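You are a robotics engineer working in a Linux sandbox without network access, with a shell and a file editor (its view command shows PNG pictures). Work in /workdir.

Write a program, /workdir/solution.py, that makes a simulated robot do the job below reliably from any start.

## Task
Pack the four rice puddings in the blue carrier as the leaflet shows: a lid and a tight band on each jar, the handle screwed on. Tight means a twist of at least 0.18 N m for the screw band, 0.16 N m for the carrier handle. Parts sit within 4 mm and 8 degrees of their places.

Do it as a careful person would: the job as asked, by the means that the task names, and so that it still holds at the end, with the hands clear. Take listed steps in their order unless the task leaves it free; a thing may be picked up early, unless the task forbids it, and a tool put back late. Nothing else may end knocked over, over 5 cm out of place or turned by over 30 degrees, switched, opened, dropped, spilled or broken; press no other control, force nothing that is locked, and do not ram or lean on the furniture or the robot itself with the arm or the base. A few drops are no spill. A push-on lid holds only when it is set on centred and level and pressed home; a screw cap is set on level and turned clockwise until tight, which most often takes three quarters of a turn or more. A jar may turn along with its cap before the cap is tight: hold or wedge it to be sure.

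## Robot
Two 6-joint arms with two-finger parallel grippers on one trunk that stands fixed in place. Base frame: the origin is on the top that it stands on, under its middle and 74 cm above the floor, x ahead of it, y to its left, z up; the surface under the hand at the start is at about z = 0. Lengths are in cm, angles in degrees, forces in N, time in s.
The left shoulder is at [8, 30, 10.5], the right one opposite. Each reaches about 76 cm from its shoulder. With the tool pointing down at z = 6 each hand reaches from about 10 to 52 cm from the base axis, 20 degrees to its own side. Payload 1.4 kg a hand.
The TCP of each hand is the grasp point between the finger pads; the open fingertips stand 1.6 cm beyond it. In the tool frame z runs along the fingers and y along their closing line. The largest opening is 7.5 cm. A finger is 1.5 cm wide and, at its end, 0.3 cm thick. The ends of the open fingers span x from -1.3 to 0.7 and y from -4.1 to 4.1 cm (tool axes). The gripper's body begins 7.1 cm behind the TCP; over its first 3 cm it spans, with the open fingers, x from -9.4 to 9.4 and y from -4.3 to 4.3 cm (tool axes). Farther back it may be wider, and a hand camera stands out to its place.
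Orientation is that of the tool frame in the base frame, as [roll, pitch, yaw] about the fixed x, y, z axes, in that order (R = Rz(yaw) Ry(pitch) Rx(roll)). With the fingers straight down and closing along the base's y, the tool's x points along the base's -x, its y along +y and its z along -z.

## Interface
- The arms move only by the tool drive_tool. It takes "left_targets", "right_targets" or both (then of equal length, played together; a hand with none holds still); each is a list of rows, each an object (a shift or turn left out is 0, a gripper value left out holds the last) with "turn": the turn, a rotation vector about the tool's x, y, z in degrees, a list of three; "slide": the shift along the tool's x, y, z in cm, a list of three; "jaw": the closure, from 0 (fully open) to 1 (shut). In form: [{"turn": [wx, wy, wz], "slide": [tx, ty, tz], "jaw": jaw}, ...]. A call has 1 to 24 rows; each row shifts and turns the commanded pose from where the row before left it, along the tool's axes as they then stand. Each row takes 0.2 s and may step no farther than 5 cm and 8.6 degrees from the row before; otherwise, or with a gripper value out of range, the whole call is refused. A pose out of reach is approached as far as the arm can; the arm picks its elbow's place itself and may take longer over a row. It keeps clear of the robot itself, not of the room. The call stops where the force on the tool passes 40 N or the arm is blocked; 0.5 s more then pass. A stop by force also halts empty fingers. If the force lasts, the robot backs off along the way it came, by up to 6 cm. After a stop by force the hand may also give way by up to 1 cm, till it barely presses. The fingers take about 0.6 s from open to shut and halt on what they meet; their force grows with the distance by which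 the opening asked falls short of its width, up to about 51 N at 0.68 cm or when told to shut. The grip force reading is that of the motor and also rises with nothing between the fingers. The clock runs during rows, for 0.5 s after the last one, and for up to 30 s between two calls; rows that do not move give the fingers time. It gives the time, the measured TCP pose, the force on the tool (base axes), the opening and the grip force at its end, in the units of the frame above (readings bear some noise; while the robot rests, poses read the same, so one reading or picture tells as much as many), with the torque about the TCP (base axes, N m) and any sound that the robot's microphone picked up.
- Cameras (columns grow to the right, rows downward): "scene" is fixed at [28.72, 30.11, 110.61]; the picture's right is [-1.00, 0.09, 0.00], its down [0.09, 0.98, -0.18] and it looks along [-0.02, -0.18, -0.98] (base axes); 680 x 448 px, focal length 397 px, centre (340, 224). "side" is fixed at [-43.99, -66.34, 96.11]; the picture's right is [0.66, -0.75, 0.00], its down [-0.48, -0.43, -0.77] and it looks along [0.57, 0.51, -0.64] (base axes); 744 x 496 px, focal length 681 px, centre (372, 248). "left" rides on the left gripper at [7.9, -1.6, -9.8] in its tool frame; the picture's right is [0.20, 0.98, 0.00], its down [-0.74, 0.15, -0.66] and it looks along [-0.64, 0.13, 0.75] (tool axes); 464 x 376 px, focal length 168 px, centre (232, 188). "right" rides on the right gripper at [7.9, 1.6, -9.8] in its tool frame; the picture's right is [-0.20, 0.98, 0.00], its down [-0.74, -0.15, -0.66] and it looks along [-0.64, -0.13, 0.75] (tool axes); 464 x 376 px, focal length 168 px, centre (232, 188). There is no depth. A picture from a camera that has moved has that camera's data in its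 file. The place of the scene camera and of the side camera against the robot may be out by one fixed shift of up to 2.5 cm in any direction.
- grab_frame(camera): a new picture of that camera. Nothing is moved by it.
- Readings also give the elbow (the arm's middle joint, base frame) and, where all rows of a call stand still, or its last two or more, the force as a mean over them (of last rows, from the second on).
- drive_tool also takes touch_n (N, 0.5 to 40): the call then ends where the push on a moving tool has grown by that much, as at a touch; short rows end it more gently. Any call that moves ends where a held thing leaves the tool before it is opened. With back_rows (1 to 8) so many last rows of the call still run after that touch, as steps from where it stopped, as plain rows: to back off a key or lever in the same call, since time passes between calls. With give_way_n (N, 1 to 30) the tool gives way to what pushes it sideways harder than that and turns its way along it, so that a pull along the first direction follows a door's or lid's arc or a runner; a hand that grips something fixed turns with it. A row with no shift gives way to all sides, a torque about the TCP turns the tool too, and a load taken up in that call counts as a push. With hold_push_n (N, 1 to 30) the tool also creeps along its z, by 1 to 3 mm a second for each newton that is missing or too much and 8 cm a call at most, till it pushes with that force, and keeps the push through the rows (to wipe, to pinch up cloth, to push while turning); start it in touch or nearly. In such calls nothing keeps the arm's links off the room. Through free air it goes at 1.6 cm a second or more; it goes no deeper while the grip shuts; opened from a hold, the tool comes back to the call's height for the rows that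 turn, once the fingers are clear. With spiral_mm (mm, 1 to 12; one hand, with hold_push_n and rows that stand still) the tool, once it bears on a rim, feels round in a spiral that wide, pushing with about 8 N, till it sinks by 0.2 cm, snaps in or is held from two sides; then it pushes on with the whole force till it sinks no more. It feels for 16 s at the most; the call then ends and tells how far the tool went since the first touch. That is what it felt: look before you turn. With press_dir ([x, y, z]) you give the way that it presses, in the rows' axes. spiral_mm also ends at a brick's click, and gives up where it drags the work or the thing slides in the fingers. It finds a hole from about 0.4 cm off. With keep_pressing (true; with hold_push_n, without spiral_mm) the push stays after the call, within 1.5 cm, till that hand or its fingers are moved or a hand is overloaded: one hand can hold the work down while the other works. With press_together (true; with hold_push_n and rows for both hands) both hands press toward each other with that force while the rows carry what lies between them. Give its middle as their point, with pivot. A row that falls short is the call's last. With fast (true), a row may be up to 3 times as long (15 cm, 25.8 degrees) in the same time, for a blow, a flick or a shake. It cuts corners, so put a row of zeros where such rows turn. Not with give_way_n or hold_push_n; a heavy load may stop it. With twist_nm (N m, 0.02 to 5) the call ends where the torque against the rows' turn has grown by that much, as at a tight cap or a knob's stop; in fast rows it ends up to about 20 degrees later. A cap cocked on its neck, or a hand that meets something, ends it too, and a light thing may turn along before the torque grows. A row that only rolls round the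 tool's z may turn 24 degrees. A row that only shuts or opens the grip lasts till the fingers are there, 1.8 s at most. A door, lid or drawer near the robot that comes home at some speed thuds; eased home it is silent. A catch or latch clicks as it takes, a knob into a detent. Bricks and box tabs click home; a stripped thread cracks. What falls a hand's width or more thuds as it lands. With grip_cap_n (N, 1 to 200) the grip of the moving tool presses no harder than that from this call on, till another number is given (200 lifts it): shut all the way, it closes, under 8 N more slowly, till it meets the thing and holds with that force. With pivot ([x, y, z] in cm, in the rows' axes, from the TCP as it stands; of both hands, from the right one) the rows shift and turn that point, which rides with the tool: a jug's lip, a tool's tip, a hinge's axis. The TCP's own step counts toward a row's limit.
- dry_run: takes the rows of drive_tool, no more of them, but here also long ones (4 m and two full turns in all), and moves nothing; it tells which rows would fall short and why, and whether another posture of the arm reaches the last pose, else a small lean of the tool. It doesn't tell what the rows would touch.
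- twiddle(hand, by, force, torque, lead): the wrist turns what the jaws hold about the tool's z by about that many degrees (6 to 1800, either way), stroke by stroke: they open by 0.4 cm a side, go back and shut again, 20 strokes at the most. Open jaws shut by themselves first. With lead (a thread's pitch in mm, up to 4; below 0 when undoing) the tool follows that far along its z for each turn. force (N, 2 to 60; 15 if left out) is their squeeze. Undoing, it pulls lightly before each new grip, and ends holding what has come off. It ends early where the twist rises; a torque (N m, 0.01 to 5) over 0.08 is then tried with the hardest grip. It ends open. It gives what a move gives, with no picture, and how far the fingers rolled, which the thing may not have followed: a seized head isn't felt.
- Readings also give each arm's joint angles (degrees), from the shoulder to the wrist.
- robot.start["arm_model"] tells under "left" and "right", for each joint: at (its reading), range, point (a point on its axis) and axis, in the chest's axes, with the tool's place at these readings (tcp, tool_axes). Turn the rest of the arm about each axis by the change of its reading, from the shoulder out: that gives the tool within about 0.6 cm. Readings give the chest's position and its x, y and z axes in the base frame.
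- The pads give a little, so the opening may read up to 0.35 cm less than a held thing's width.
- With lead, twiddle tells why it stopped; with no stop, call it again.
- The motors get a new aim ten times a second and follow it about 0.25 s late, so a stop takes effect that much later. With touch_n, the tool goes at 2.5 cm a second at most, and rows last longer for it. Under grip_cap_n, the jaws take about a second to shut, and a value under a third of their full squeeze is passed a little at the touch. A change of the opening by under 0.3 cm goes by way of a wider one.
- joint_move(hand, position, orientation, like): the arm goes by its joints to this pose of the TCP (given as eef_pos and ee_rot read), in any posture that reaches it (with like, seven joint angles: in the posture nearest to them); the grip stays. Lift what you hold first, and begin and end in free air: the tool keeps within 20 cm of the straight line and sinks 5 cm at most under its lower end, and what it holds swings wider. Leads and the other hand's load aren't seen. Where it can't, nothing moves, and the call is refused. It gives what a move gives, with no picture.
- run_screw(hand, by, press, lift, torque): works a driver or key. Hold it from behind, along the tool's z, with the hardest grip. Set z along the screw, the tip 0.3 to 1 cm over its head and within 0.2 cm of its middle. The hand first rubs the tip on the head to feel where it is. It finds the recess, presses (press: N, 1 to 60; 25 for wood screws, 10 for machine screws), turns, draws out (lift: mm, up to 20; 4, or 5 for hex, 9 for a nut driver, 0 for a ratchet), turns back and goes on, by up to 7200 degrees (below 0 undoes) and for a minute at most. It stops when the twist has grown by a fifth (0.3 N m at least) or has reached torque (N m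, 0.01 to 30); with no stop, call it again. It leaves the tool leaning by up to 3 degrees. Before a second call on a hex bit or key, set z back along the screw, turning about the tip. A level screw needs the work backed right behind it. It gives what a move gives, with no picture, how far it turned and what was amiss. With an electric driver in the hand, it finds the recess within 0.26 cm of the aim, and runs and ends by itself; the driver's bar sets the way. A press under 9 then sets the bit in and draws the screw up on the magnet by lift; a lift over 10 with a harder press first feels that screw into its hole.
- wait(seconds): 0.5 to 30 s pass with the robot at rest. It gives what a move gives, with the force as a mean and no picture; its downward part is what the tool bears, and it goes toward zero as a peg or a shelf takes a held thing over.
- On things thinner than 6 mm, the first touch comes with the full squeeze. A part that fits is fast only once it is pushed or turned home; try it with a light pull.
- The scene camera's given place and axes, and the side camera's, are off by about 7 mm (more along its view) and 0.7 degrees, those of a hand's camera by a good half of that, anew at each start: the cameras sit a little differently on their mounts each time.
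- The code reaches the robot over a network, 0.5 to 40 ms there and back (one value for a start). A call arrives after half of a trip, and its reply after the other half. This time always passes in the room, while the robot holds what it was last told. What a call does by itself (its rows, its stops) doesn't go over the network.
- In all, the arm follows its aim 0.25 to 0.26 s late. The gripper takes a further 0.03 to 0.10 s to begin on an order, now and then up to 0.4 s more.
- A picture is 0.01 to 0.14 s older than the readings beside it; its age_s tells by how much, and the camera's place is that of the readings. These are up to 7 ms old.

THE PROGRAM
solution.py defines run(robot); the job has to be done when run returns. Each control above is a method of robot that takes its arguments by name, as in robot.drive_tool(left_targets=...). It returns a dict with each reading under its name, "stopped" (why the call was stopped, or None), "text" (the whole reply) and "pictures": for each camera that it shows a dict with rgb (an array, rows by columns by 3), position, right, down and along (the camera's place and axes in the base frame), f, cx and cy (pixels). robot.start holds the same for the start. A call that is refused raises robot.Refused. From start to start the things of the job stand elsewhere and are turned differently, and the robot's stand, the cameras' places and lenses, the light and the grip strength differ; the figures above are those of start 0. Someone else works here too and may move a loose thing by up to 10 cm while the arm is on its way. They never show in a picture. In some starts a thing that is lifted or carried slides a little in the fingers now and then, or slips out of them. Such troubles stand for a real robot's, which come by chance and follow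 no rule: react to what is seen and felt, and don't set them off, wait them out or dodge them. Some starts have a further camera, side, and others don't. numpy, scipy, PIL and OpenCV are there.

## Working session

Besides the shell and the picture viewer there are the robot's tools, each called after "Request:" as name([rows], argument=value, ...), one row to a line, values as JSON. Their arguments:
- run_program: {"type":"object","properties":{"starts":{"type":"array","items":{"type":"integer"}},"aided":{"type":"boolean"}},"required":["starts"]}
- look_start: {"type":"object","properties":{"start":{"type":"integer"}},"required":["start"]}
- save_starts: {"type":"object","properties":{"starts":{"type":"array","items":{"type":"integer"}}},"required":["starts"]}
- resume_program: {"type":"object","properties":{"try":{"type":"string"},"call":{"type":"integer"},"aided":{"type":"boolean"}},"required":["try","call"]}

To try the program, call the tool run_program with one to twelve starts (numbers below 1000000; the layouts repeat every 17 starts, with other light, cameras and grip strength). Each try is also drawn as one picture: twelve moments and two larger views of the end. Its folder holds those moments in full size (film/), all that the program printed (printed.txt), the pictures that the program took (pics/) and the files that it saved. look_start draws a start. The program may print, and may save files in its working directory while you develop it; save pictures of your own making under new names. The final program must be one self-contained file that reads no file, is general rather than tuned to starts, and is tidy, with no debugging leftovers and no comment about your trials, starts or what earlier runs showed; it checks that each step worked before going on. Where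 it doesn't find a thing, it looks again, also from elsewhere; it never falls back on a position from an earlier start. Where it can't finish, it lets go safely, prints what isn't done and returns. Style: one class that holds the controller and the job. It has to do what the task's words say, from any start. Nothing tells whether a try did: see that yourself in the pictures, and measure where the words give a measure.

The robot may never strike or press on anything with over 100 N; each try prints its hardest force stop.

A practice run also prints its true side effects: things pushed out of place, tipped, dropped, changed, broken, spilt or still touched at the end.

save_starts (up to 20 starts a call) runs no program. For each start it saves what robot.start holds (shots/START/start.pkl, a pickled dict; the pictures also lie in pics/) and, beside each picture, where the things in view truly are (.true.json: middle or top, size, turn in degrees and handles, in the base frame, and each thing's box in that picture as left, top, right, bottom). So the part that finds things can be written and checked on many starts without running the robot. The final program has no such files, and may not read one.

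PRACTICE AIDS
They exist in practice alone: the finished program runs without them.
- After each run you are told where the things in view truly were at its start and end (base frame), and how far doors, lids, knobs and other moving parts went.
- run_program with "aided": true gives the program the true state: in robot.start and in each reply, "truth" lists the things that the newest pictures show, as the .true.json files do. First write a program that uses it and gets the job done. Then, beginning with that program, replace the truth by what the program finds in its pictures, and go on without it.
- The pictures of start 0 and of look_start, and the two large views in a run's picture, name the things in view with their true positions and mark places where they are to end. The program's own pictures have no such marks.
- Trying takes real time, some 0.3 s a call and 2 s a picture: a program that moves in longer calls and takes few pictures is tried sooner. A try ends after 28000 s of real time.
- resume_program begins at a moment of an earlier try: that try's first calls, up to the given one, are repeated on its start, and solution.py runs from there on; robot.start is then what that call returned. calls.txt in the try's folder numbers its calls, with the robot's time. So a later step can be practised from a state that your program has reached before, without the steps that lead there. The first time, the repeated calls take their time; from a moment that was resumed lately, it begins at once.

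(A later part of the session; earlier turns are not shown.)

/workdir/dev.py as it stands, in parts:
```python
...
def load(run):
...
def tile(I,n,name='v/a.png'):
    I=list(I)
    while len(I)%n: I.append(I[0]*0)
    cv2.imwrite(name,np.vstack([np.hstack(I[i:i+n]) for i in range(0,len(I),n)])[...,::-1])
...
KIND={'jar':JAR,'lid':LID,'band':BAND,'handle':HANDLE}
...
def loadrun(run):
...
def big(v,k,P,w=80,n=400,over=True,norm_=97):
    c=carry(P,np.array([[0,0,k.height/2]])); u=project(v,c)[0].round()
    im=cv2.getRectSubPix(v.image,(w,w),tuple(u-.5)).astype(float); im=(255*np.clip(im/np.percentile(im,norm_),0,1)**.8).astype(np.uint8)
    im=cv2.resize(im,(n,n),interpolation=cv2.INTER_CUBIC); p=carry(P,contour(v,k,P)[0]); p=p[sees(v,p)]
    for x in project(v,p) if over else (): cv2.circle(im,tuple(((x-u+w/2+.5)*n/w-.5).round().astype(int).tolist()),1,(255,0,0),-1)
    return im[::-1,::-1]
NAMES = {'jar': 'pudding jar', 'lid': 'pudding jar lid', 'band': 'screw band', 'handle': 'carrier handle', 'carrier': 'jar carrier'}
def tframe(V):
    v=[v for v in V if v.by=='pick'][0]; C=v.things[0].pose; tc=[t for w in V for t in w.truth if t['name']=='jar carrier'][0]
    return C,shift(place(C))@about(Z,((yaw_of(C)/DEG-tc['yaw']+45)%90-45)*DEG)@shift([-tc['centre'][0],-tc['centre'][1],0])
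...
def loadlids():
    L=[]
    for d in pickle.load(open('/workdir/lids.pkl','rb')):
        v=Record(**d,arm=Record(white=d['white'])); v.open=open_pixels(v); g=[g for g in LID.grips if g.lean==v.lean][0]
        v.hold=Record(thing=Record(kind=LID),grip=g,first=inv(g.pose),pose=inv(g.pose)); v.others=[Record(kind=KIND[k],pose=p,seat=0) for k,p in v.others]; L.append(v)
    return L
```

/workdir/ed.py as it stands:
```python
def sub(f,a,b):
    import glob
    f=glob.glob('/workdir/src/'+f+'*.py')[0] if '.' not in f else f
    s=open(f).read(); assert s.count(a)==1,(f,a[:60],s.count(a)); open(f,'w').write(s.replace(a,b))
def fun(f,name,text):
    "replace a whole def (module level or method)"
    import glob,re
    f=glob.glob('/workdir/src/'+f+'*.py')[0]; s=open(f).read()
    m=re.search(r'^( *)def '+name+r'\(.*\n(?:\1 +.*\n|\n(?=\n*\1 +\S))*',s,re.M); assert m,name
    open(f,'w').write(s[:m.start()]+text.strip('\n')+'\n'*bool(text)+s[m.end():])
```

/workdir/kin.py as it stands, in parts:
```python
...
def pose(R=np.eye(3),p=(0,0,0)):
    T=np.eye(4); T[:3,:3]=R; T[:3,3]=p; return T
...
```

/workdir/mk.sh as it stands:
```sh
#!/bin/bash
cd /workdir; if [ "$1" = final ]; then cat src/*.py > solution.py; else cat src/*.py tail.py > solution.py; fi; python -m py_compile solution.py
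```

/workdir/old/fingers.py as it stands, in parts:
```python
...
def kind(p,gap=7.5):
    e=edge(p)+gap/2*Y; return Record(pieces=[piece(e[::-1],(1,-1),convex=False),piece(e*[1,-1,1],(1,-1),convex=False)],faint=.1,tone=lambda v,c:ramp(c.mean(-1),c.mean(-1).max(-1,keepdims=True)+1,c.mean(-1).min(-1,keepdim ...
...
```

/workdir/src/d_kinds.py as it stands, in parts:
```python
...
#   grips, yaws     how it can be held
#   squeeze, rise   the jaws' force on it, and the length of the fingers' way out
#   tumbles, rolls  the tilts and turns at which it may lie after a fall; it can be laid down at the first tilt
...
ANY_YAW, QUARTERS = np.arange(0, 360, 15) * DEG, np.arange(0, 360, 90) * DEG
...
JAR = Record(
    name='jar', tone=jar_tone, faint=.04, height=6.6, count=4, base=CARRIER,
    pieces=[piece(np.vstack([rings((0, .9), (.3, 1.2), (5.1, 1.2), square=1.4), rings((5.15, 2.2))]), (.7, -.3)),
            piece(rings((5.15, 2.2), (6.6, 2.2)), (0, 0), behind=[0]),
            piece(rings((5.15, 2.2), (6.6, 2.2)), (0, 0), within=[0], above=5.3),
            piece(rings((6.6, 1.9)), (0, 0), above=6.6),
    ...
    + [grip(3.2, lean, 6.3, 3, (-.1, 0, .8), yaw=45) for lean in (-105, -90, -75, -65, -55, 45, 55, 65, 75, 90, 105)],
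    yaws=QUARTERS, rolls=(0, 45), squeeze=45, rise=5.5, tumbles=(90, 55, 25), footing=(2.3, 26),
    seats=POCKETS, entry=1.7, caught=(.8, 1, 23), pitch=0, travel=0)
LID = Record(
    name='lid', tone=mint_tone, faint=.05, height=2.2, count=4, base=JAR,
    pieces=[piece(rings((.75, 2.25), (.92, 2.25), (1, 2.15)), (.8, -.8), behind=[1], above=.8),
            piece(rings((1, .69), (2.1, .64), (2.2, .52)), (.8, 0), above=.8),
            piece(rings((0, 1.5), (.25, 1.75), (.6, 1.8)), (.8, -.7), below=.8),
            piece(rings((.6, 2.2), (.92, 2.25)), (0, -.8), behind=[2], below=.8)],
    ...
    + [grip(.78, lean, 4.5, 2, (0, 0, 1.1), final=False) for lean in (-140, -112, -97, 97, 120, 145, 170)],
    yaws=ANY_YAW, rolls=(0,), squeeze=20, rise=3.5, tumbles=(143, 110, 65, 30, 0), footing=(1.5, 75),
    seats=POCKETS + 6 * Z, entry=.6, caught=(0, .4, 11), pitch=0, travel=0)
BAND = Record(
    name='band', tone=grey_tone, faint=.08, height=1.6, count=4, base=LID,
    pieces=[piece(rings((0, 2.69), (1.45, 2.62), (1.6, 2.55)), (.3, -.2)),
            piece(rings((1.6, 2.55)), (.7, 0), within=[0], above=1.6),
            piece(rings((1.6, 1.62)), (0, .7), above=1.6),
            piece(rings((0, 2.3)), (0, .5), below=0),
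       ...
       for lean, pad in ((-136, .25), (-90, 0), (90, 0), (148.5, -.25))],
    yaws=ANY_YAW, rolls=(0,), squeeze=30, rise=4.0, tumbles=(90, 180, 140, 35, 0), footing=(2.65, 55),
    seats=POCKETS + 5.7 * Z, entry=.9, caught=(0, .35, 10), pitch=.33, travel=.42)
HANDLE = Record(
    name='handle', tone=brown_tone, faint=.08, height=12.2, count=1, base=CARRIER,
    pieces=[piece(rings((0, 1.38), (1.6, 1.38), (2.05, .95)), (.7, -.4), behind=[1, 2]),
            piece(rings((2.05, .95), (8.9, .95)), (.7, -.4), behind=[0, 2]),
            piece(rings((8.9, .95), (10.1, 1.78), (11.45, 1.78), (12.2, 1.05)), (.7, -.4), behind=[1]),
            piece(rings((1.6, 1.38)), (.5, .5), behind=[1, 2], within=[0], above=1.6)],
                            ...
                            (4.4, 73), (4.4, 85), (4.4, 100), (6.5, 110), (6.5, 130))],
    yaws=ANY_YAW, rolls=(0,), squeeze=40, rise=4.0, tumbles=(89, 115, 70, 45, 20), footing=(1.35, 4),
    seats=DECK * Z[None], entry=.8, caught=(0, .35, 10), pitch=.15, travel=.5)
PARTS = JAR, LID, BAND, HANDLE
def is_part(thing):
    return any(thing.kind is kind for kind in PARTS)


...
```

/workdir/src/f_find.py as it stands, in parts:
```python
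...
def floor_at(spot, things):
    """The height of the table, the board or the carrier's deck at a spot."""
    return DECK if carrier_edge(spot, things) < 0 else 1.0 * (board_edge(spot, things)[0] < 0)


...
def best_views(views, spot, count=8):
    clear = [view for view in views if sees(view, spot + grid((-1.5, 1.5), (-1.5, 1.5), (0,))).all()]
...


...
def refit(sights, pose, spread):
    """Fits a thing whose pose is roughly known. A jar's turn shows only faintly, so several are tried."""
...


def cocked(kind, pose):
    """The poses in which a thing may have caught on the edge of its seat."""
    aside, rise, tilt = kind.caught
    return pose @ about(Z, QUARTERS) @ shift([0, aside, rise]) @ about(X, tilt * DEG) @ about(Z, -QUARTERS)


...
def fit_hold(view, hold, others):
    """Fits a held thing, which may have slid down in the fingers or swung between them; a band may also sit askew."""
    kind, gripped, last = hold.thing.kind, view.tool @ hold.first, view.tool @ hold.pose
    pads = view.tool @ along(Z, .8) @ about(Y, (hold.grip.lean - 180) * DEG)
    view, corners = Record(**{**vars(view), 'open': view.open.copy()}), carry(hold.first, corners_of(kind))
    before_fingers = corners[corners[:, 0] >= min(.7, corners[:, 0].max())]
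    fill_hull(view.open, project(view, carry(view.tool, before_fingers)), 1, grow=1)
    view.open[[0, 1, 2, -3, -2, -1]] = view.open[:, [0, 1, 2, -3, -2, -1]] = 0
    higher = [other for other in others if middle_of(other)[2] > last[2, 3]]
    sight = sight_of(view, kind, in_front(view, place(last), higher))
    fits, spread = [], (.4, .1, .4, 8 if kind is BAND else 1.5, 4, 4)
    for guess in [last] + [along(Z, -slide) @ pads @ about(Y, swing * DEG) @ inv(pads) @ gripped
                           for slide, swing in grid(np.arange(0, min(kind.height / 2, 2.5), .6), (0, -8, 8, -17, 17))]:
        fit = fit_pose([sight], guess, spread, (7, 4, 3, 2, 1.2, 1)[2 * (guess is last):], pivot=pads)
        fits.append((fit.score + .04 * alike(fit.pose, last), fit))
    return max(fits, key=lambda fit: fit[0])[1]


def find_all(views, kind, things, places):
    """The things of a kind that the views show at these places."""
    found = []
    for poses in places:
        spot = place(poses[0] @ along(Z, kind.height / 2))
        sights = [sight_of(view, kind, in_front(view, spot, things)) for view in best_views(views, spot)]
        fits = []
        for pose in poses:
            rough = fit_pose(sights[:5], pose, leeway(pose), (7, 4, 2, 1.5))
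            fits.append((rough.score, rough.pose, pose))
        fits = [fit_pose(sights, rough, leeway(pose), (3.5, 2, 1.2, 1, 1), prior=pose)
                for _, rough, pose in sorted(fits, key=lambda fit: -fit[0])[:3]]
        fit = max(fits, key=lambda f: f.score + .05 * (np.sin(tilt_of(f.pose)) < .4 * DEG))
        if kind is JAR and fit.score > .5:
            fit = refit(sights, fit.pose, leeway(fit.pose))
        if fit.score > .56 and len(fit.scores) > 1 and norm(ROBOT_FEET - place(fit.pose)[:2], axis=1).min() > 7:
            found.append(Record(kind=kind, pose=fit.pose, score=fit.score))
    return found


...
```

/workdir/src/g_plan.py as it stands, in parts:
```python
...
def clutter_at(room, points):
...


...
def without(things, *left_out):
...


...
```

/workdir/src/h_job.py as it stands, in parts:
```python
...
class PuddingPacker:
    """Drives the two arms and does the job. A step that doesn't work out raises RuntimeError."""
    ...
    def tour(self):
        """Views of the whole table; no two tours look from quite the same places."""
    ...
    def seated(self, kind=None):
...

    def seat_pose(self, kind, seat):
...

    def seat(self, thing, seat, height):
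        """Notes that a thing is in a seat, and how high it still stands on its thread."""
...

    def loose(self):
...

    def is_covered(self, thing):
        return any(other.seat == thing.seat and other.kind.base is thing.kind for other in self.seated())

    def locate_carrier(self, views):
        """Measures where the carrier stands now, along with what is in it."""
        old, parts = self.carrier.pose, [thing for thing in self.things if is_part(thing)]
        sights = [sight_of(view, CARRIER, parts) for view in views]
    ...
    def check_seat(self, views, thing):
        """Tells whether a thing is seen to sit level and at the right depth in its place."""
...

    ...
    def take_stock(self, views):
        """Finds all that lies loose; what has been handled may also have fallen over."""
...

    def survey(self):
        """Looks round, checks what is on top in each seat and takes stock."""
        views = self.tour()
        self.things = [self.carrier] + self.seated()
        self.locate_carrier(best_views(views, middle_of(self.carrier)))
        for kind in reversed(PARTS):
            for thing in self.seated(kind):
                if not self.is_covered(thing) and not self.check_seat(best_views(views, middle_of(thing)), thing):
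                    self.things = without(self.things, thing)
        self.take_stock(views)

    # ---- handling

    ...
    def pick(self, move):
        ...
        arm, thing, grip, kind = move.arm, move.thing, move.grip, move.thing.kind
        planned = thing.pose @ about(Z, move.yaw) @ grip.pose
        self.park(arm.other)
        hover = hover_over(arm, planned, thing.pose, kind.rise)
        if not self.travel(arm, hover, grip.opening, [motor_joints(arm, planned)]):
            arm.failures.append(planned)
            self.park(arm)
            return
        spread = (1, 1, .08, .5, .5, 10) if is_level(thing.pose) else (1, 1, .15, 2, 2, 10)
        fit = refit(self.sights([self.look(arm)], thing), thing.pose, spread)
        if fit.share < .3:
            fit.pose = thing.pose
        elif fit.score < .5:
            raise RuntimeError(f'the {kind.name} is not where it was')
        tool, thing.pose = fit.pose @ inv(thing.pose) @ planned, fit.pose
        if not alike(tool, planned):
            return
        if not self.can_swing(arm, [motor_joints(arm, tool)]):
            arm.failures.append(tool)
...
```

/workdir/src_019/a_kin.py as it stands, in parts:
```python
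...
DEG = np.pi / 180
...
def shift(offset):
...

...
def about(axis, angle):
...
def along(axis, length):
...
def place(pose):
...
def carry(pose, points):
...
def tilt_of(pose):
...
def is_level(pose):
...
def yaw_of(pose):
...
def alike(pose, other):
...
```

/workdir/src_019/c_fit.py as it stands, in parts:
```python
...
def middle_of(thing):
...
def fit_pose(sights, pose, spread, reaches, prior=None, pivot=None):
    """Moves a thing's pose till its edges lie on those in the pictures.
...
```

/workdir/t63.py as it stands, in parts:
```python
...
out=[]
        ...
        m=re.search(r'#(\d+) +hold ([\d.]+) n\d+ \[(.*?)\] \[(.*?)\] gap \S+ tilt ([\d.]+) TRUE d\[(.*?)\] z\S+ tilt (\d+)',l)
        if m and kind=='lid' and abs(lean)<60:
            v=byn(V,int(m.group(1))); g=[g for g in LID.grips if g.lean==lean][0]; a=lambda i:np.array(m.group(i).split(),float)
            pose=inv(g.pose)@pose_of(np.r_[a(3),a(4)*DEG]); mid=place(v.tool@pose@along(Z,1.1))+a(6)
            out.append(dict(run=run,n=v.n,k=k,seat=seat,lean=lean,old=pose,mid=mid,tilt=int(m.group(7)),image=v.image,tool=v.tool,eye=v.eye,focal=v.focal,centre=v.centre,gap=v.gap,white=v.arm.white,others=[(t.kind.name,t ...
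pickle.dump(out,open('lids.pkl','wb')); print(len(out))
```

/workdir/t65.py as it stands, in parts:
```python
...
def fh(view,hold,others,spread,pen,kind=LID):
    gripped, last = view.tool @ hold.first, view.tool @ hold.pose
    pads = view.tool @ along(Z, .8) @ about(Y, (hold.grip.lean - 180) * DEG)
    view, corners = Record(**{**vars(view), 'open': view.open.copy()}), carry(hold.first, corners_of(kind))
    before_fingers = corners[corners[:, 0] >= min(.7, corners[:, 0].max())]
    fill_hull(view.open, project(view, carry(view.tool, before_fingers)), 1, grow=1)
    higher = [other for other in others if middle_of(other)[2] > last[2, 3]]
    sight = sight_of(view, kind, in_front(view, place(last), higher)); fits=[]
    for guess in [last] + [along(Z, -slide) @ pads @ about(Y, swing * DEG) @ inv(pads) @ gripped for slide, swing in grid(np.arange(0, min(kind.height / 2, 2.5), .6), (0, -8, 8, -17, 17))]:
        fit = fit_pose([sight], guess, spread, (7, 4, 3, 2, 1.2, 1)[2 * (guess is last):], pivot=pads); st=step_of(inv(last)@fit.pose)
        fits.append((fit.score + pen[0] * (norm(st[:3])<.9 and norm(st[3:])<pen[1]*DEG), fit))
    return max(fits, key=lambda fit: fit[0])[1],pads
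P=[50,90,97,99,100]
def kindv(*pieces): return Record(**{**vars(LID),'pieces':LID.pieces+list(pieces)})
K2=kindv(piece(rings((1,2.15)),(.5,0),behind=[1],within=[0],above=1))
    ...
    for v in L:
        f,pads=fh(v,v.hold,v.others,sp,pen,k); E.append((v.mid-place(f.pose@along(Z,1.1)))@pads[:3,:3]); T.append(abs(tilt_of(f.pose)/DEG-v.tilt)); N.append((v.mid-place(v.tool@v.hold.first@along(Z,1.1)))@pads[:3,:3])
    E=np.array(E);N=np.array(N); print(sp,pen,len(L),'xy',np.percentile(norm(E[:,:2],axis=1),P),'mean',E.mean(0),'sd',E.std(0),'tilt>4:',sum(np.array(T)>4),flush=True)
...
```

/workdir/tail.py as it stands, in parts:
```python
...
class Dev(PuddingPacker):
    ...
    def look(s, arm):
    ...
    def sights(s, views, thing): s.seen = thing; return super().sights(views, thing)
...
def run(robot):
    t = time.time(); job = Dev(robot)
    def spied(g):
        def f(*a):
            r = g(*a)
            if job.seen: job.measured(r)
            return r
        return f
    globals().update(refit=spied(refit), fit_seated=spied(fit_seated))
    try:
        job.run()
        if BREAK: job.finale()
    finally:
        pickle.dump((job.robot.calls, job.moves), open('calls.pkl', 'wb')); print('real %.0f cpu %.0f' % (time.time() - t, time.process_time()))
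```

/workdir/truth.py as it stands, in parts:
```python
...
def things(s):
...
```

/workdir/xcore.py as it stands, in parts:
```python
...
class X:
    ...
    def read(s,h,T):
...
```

```bash
cd /workdir && python - <<'E'
import re
s=open('t63.py').read()
s=s.replace("kind=='lid' and abs(lean)<60","abs(lean)<44").replace("LID.grips","KIND[kind].grips").replace("along(Z,1.1)","along(Z,KIND[kind].height/2)").replace("dict(run=run,","dict(kind=kind,run=run,").replace("out.append(dict","k==0 and seat and out.append(dict")
open('t63.py','w').write(s)
s=open('dev.py').read()
s=s.replace("g=[g for g in LID.grips if g.lean==v.lean][0]","g=[g for g in KIND[v.kind].grips if g.lean==v.lean][0]").replace("thing=Record(kind=LID),grip","thing=Record(kind=KIND[v.kind]),grip")
open('dev.py','w').write(s)
s=open('t65.py').read()
s=s[:s.index('def kindv')]+'''
for k in (JAR,LID,BAND,HANDLE):
  r=8 if k is BAND else 1.5
  for sp,pen in [((.4,.1,.4,r,4,4),(.04,8)),((1,.1,1,r,4,4),(.04,8)),((1,.1,1,r,8,4),(.04,8)),((1,.1,1,r,8,4),(.06,5))][int(sys.argv[1])::2]:
    E=[];T=[]
    for v in L:
        if v.kind!=k.name: continue
        f,pads=fh(v,v.hold,v.others,sp,pen,k); E.append((v.mid-place(f.pose@along(Z,k.height/2)))@pads[:3,:3]); T.append(abs(tilt_of(f.pose)/DEG-v.tilt))
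    E=np.array(E); print(k.name,sp,pen,len(E),'xy',np.percentile(norm(E[:,:2],axis=1),P),'mean',E.mean(0),'sd',E.std(0),'tilt',np.percentile(T,[50,97,100]),sum(np.array(T)>4),flush=True)
'''
open('t65.py','w').write(s)
E
python t63.py; (timeout 570 python t65.py 0 & timeout 570 python t65.py 1; wait) 2>&1 | sed 's/  */ /g' | sort
```

```text
499
band (0.4, 0.1, 0.4, 8, 4, 4) (0.04, 8) 151 xy [0.13 0.23 0.28 0.32 0.35] mean [-0.07 -0.05 0.11] sd [0.09 0.08 0.07] tilt [0.32 0.88 3.26] 0
band (1, 0.1, 1, 8, 4, 4) (0.04, 8) 151 xy [0.12 0.21 0.26 0.35 0.78] mean [-0.05 -0.05 0.1 ] sd [0.11 0.08 0.1 ] tilt [0.32 0.8 4.87] 1
band (1, 0.1, 1, 8, 8, 4) (0.04, 8) 151 xy [0.12 0.21 0.26 0.33 0.84] mean [-0.06 -0.05 0.1 ] sd [0.11 0.08 0.08] tilt [0.33 0.91 3.47] 0
band (1, 0.1, 1, 8, 8, 4) (0.06, 5) 151 xy [0.12 0.21 0.26 0.33 0.84] mean [-0.06 -0.05 0.1 ] sd [0.11 0.08 0.08] tilt [0.33 0.91 3.47] 0
handle (0.4, 0.1, 0.4, 1.5, 4, 4) (0.04, 8) 34 xy [0.11 0.18 0.23 0.28 0.3 ] mean [ 0.03 -0.02 0.07] sd [0.09 0.08 0.08] tilt [0.34 0.66 0.86] 0
handle (1, 0.1, 1, 1.5, 4, 4) (0.04, 8) 34 xy [0.1 0.19 0.24 0.29 0.31] mean [ 0.05 -0.02 0.06] sd [0.08 0.08 0.07] tilt [0.29 0.79 0.88] 0
handle (1, 0.1, 1, 1.5, 8, 4) (0.04, 8) 34 xy [0.11 0.2 0.21 0.28 0.31] mean [ 0.06 -0.03 0.05] sd [0.09 0.08 0.06] tilt [0.38 0.85 0.91] 0
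handle (1, 0.1, 1, 1.5, 8, 4) (0.06, 5) 34 xy [0.11 0.2 0.21 0.28 0.31] mean [ 0.06 -0.03 0.05] sd [0.09 0.08 0.06] tilt [0.38 0.85 0.91] 0
jar (0.4, 0.1, 0.4, 1.5, 4, 4) (0.04, 8) 155 xy [0.11 0.2 0.24 0.49 0.55] mean [-0.01 -0.03 0.04] sd [0.1 0.1 0.11] tilt [0.4 1.1 4.26] 1
jar (1, 0.1, 1, 1.5, 4, 4) (0.04, 8) 155 xy [0.1 0.2 0.25 0.42 0.47] mean [-0. -0.03 0.02] sd [0.09 0.1 0.18] tilt [0.37 1.03 1.42] 0
jar (1, 0.1, 1, 1.5, 8, 4) (0.04, 8) 155 xy [0.11 0.2 0.26 0.46 0.53] mean [-0.01 -0.03 0.04] sd [0.1 0.1 0.11] tilt [0.4 1.05 4.38] 1
jar (1, 0.1, 1, 1.5, 8, 4) (0.06, 5) 155 xy [0.11 0.2 0.26 0.46 0.53] mean [-0.01 -0.03 0.04] sd [0.1 0.1 0.11] tilt [0.4 1.1 4.38] 1
lid (0.4, 0.1, 0.4, 1.5, 4, 4) (0.04, 8) 159 xy [0.14 0.3 0.47 0.54 0.68] mean [-0.06 -0.02 0.07] sd [0.16 0.1 0.11] tilt [0.57 3.11 6.6 ] 3
lid (1, 0.1, 1, 1.5, 4, 4) (0.04, 8) 159 xy [0.12 0.24 0.34 0.41 0.42] mean [ 0.01 -0.02 0. ] sd [0.13 0.1 0.09] tilt [0.58 2.68 5.44] 2
lid (1, 0.1, 1, 1.5, 8, 4) (0.04, 8) 159 xy [0.12 0.24 0.33 0.38 0.41] mean [ 0.01 -0.02 0. ] sd [0.12 0.1 0.09] tilt [0.56 2.15 3.84] 0
lid (1, 0.1, 1, 1.5, 8, 4) (0.06, 5) 159 xy [0.12 0.24 0.32 0.38 0.41] mean [ 0.01 -0.02 0. ] sd [0.12 0.1 0.09] tilt [0.56 2.61 5.45] 1
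```

```bash
cd /workdir && python - <<'E'
from ed import *
sub('d',"""#   squeeze, rise ""","""#   slack           how loosely its pose in the fingers is known
#   squeeze, rise """)
sub('d',"    yaws=QUARTERS, rolls=(0, 45), squeeze=45, rise=5.5, tumbles=(90, 55, 25), footing=(2.3, 26),\n","    yaws=QUARTERS, slack=(.4, .1, .4, 1.5, 4, 4), squeeze=45, rise=5.5,\n    tumbles=(90, 55, 25), rolls=(0, 45), footing=(2.3, 26),\n")
sub('d',"    yaws=ANY_YAW, rolls=(0,), squeeze=20, rise=3.5, tumbles=(143, 110, 65, 30, 0), footing","    yaws=ANY_YAW, slack=(1, .1, 1, 1.5, 8, 4), squeeze=20, rise=3.5,\n    tumbles=(143, 110, 65, 30, 0), rolls=(0,), footing")
sub('d',"    yaws=ANY_YAW, rolls=(0,), squeeze=30, rise=4.0, tumbles=(90, 180, 140, 35, 0), footing","    yaws=ANY_YAW, slack=(.4, .1, .4, 8, 4, 4), squeeze=30, rise=4.0,\n    tumbles=(90, 180, 140, 35, 0), rolls=(0,), footing")
sub('d',"    yaws=ANY_YAW, rolls=(0,), squeeze=40, rise=4.0, tumbles=(89, 115, 70, 45, 20), footing","    yaws=ANY_YAW, slack=(.4, .1, .4, 1.5, 4, 4), squeeze=40, rise=4.0,\n    tumbles=(89, 115, 70, 45, 20), rolls=(0,), footing")
sub('f',"    fits, spread = [], (.4, .1, .4, 8 if kind is BAND else 1.5, 4, 4)\n","    fits = []\n")
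sub('f',"fit_pose([sight], guess, spread, (7,","fit_pose([sight], guess, kind.slack, (7,")
fun('h','is_covered','''
    def is_covered(self, thing):
        """Tells whether what goes on a seated thing lies on it, if only aslant."""
        return any(norm(middle_of(other) - place(self.seat_pose(other.kind, thing.seat)) - Z) < 2.3
                   for other in self.things if is_part(other) and other.kind.base is thing.kind)
''')
fun('h','survey','''
    def survey(self):
        """Looks round, takes stock and checks what is on top in each seat. What isn't right there is sought anew."""
        views = self.tour()
        self.things = [self.carrier] + self.seated()
        self.locate_carrier(best_views(views, middle_of(self.carrier)))
        self.take_stock(views)
        while amiss := [thing for thing in self.seated() if not self.is_covered(thing)
                        and not self.check_seat(best_views(views, middle_of(thing)), thing)]:
            self.things = without(self.things, *amiss)
            self.take_stock(views)
''')
E
cat > t66.py <<'E'
from dev import *
I=[]
for run,n in(('022_start1',765),('022_start12',439),('021_start12',655)):
    A,V=loadrun(run); nxt=[v for v in V if v.n>n][0]; b=[t for t in nxt.things if t.kind is BAND and place(t.pose)[0]>50][0]
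    W=[v for v in V if n-37<v.n<=n]; print(place(b.pose),middle_of(b))
    cl=np.load(f'runs/{run}/clutter.npy'); print(clutter_at(Record(clutter=cl),middle_of(b)[None]))
    for v in best_views(W,middle_of(b))[:6]: I.append(big(v,BAND,b.pose,w=90,n=230))
    while len(I)%6: I.append(0*I[0])
tile(I,6)
E
python t66.py
```

```text
[52.25 -6.88  2.64] [51.7  -6.88  2.07]
[6.3]
[51.71 -0.94  2.72] [51.11 -0.99  2.2 ]
[6.91]
[51.94 -4.69  2.68] [51.33 -4.7   2.17]
[6.67]
```

View /workdir/v/a.png

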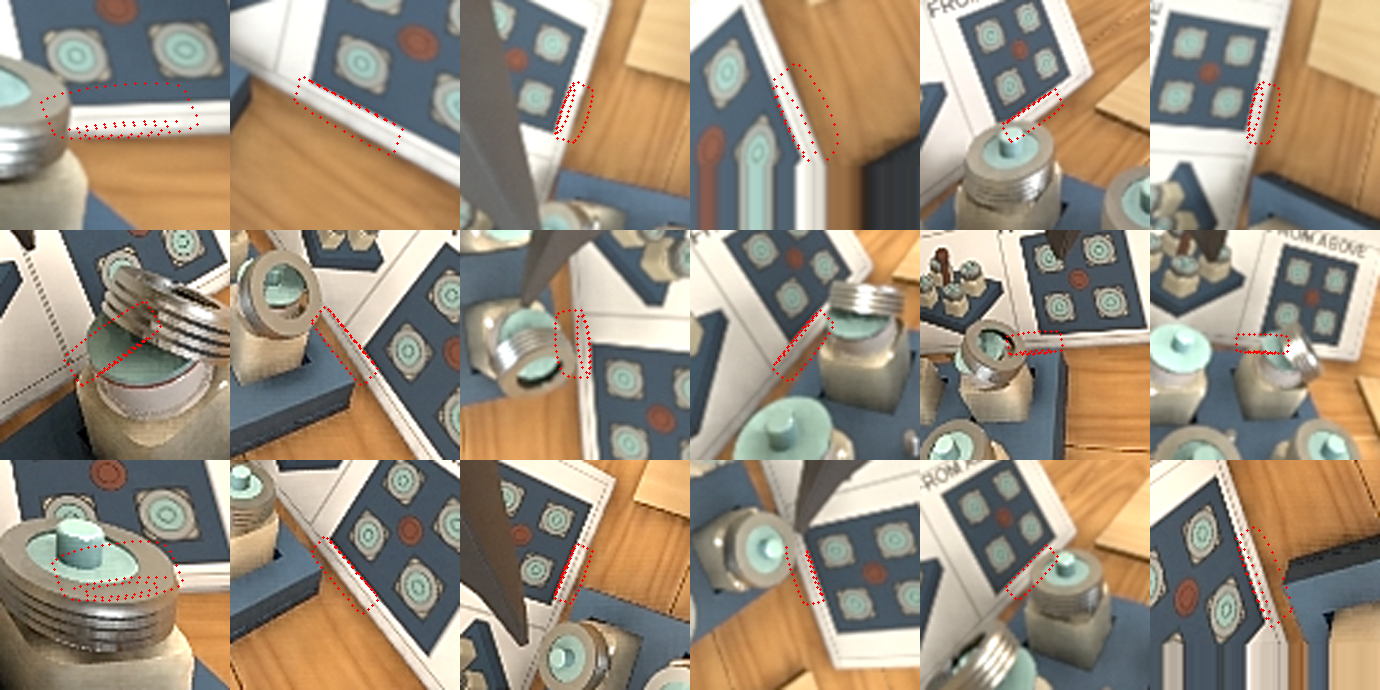

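```bash
cd /workdir; cat > t67.py <<'E'
from dev import *
import glob
R=sorted(os.path.basename(os.path.dirname(f)) for f in glob.glob('runs/02[12]*/views.pkl'))[int(sys.argv[1])::2]
for run in R:
    A,V=loadrun(run); C,G=tframe(V); c=0
    for i,v in enumerate(V):
        if v.by=='tour' and i>50 and V[i-1].by!='tour' and V[i-1].by in('bring','screw') and not(run=='022_start2'):
            S=[t for t in v.things if t.seat is not None]
            for t in S: t.done=True; t.stray=False; t.riders=[]
            job=PuddingPacker.__new__(PuddingPacker); job.arms=A; job.things=v.things; job.carrier=v.things[0]; job.handled={t.kind.name for t in S}; W=V[i:i+22]; job.tour=lambda:W
            t0=time.process_time(); job.survey()
            T={(t['name'],tuple(np.round(t['centre']))):t for w in W for t in w.truth}; bad=[]
            for t in T.values():
                k=[k for k in PARTS if NAMES[k.name]==t['name']]; p=carry(G,np.array([t['centre']]))[0]
                if k and not any(o.kind is k[0] and norm(middle_of(o)-p)<.9 and abs(tilt_of(o.pose)/DEG-t['tilt'])<8 for o in job.things): bad.append((k[0].name,p,t['tilt']))
            print(run,v.n,'cpu %.0f'%(time.process_time()-t0),['%s t%.0f %.2f'%(t.kind.name,tilt_of(t.pose)/DEG,t.score) for t in job.loose() if t.stray],'BAD' if bad else '',bad,flush=True)
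E
(timeout 570 python t67.py 0 & timeout 570 python t67.py 1; wait) 2>&1 | sed 's/  */ /g' | sort
```

```text
021_start12 228 cpu 55 ['jar t23 0.59'] BAD [('lid', array([32.29, 8.64, 8.8 ]), 28)]
021_start12 624 cpu 16 ['band t40 0.68'] []
021_start13 125 cpu 44 ['jar t24 0.70'] []
021_start13 528 cpu 16 ['band t36 0.79'] []
021_start3 169 cpu 29 ['jar t23 0.69'] []
021_start3 257 cpu 59 ['jar t22 0.60', 'lid t0 0.79'] BAD [('lid', array([30.02, -2.66, 8.8 ]), 26)]
021_start4 259 cpu 17 ['lid t13 0.82'] []
021_start4 370 cpu 23 ['band t37 0.72'] []
021_start4 425 cpu 19 [] []
021_start9 164 cpu 35 ['jar t23 0.72'] []
021_start9 501 cpu 15 ['band t36 0.78'] []
022_start1 131 cpu 44 ['jar t23 0.67'] []
022_start1 496 cpu 18 ['lid t7 0.79'] []
022_start1 734 cpu 15 ['band t28 0.64'] []
022_start10 125 cpu 56 ['jar t24 0.70'] []
022_start10 248 cpu 28 ['lid t11 0.81'] []
022_start12 408 cpu 26 ['band t40 0.74'] []
022_start12 513 cpu 20 [] []
022_start14 125 cpu 60 ['jar t22 0.71'] []
022_start14 261 cpu 28 ['lid t13 0.82'] []
022_start15 203 cpu 26 ['lid t12 0.83'] []
022_start3 172 cpu 32 ['jar t22 0.69'] []
022_start3 301 cpu 18 ['lid t12 0.81'] []
022_start7 207 cpu 33 ['jar t23 0.70'] []
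```

```bash
cd /workdir && python - <<'E'
from ed import *
fun('h','survey','''
    def survey(self):
        """Looks round, takes stock and checks what is on top in each seat. What isn't right there is sought anew."""
        views, packed = self.tour(), self.seated()
        self.things = [self.carrier] + packed
        self.locate_carrier(best_views(views, middle_of(self.carrier)))
        self.take_stock(views)
        while amiss := [thing for thing in packed if not self.is_covered(thing)
                        and not self.check_seat(best_views(views, middle_of(thing)), thing)]:
            self.things, packed = without(self.things, *amiss), without(packed, *amiss)
            self.take_stock(views)
''')
sub('h',"""        spread = (1, 1, .08, .5, .5, 10) if is_level(thing.pose) else (1, 1, .15, 2, 2, 10)
        fit = refit(self.sights([self.look(arm)], thing), thing.pose, spread)
""","""        fit = fit_loose(self.sights([self.look(arm)], thing), thing.pose, self.things)
""")
sub('f','''def cocked(kind, pose):''','''def fit_loose(sights, pose, things):
    """Fits a thing from close by. One that seemed to lean or hover a little may stand level after all."""
    spot, upright = place(pose) * [1, 1, 0], (1, 1, .08, .5, .5, 10)
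    level = shift(spot + floor_at(spot, things) * Z) @ about(Z, yaw_of(pose))
    fit = refit(sights, pose, upright if is_level(pose) else (1, 1, .15, 2, 2, 10))
    standing = refit(sights, level, upright) if alike(level, pose) else fit
    return standing if standing.score > fit.score - .05 else fit


def cocked(kind, pose):''')
sub('tail.py',"globals().update(refit=spied(refit),","globals().update(fit_loose=spied(fit_loose),")
E
./mk.sh; awk 'length>120' src/*.py; rm -rf runs/01[0-5]*/pics
```

```text
(no output)
```

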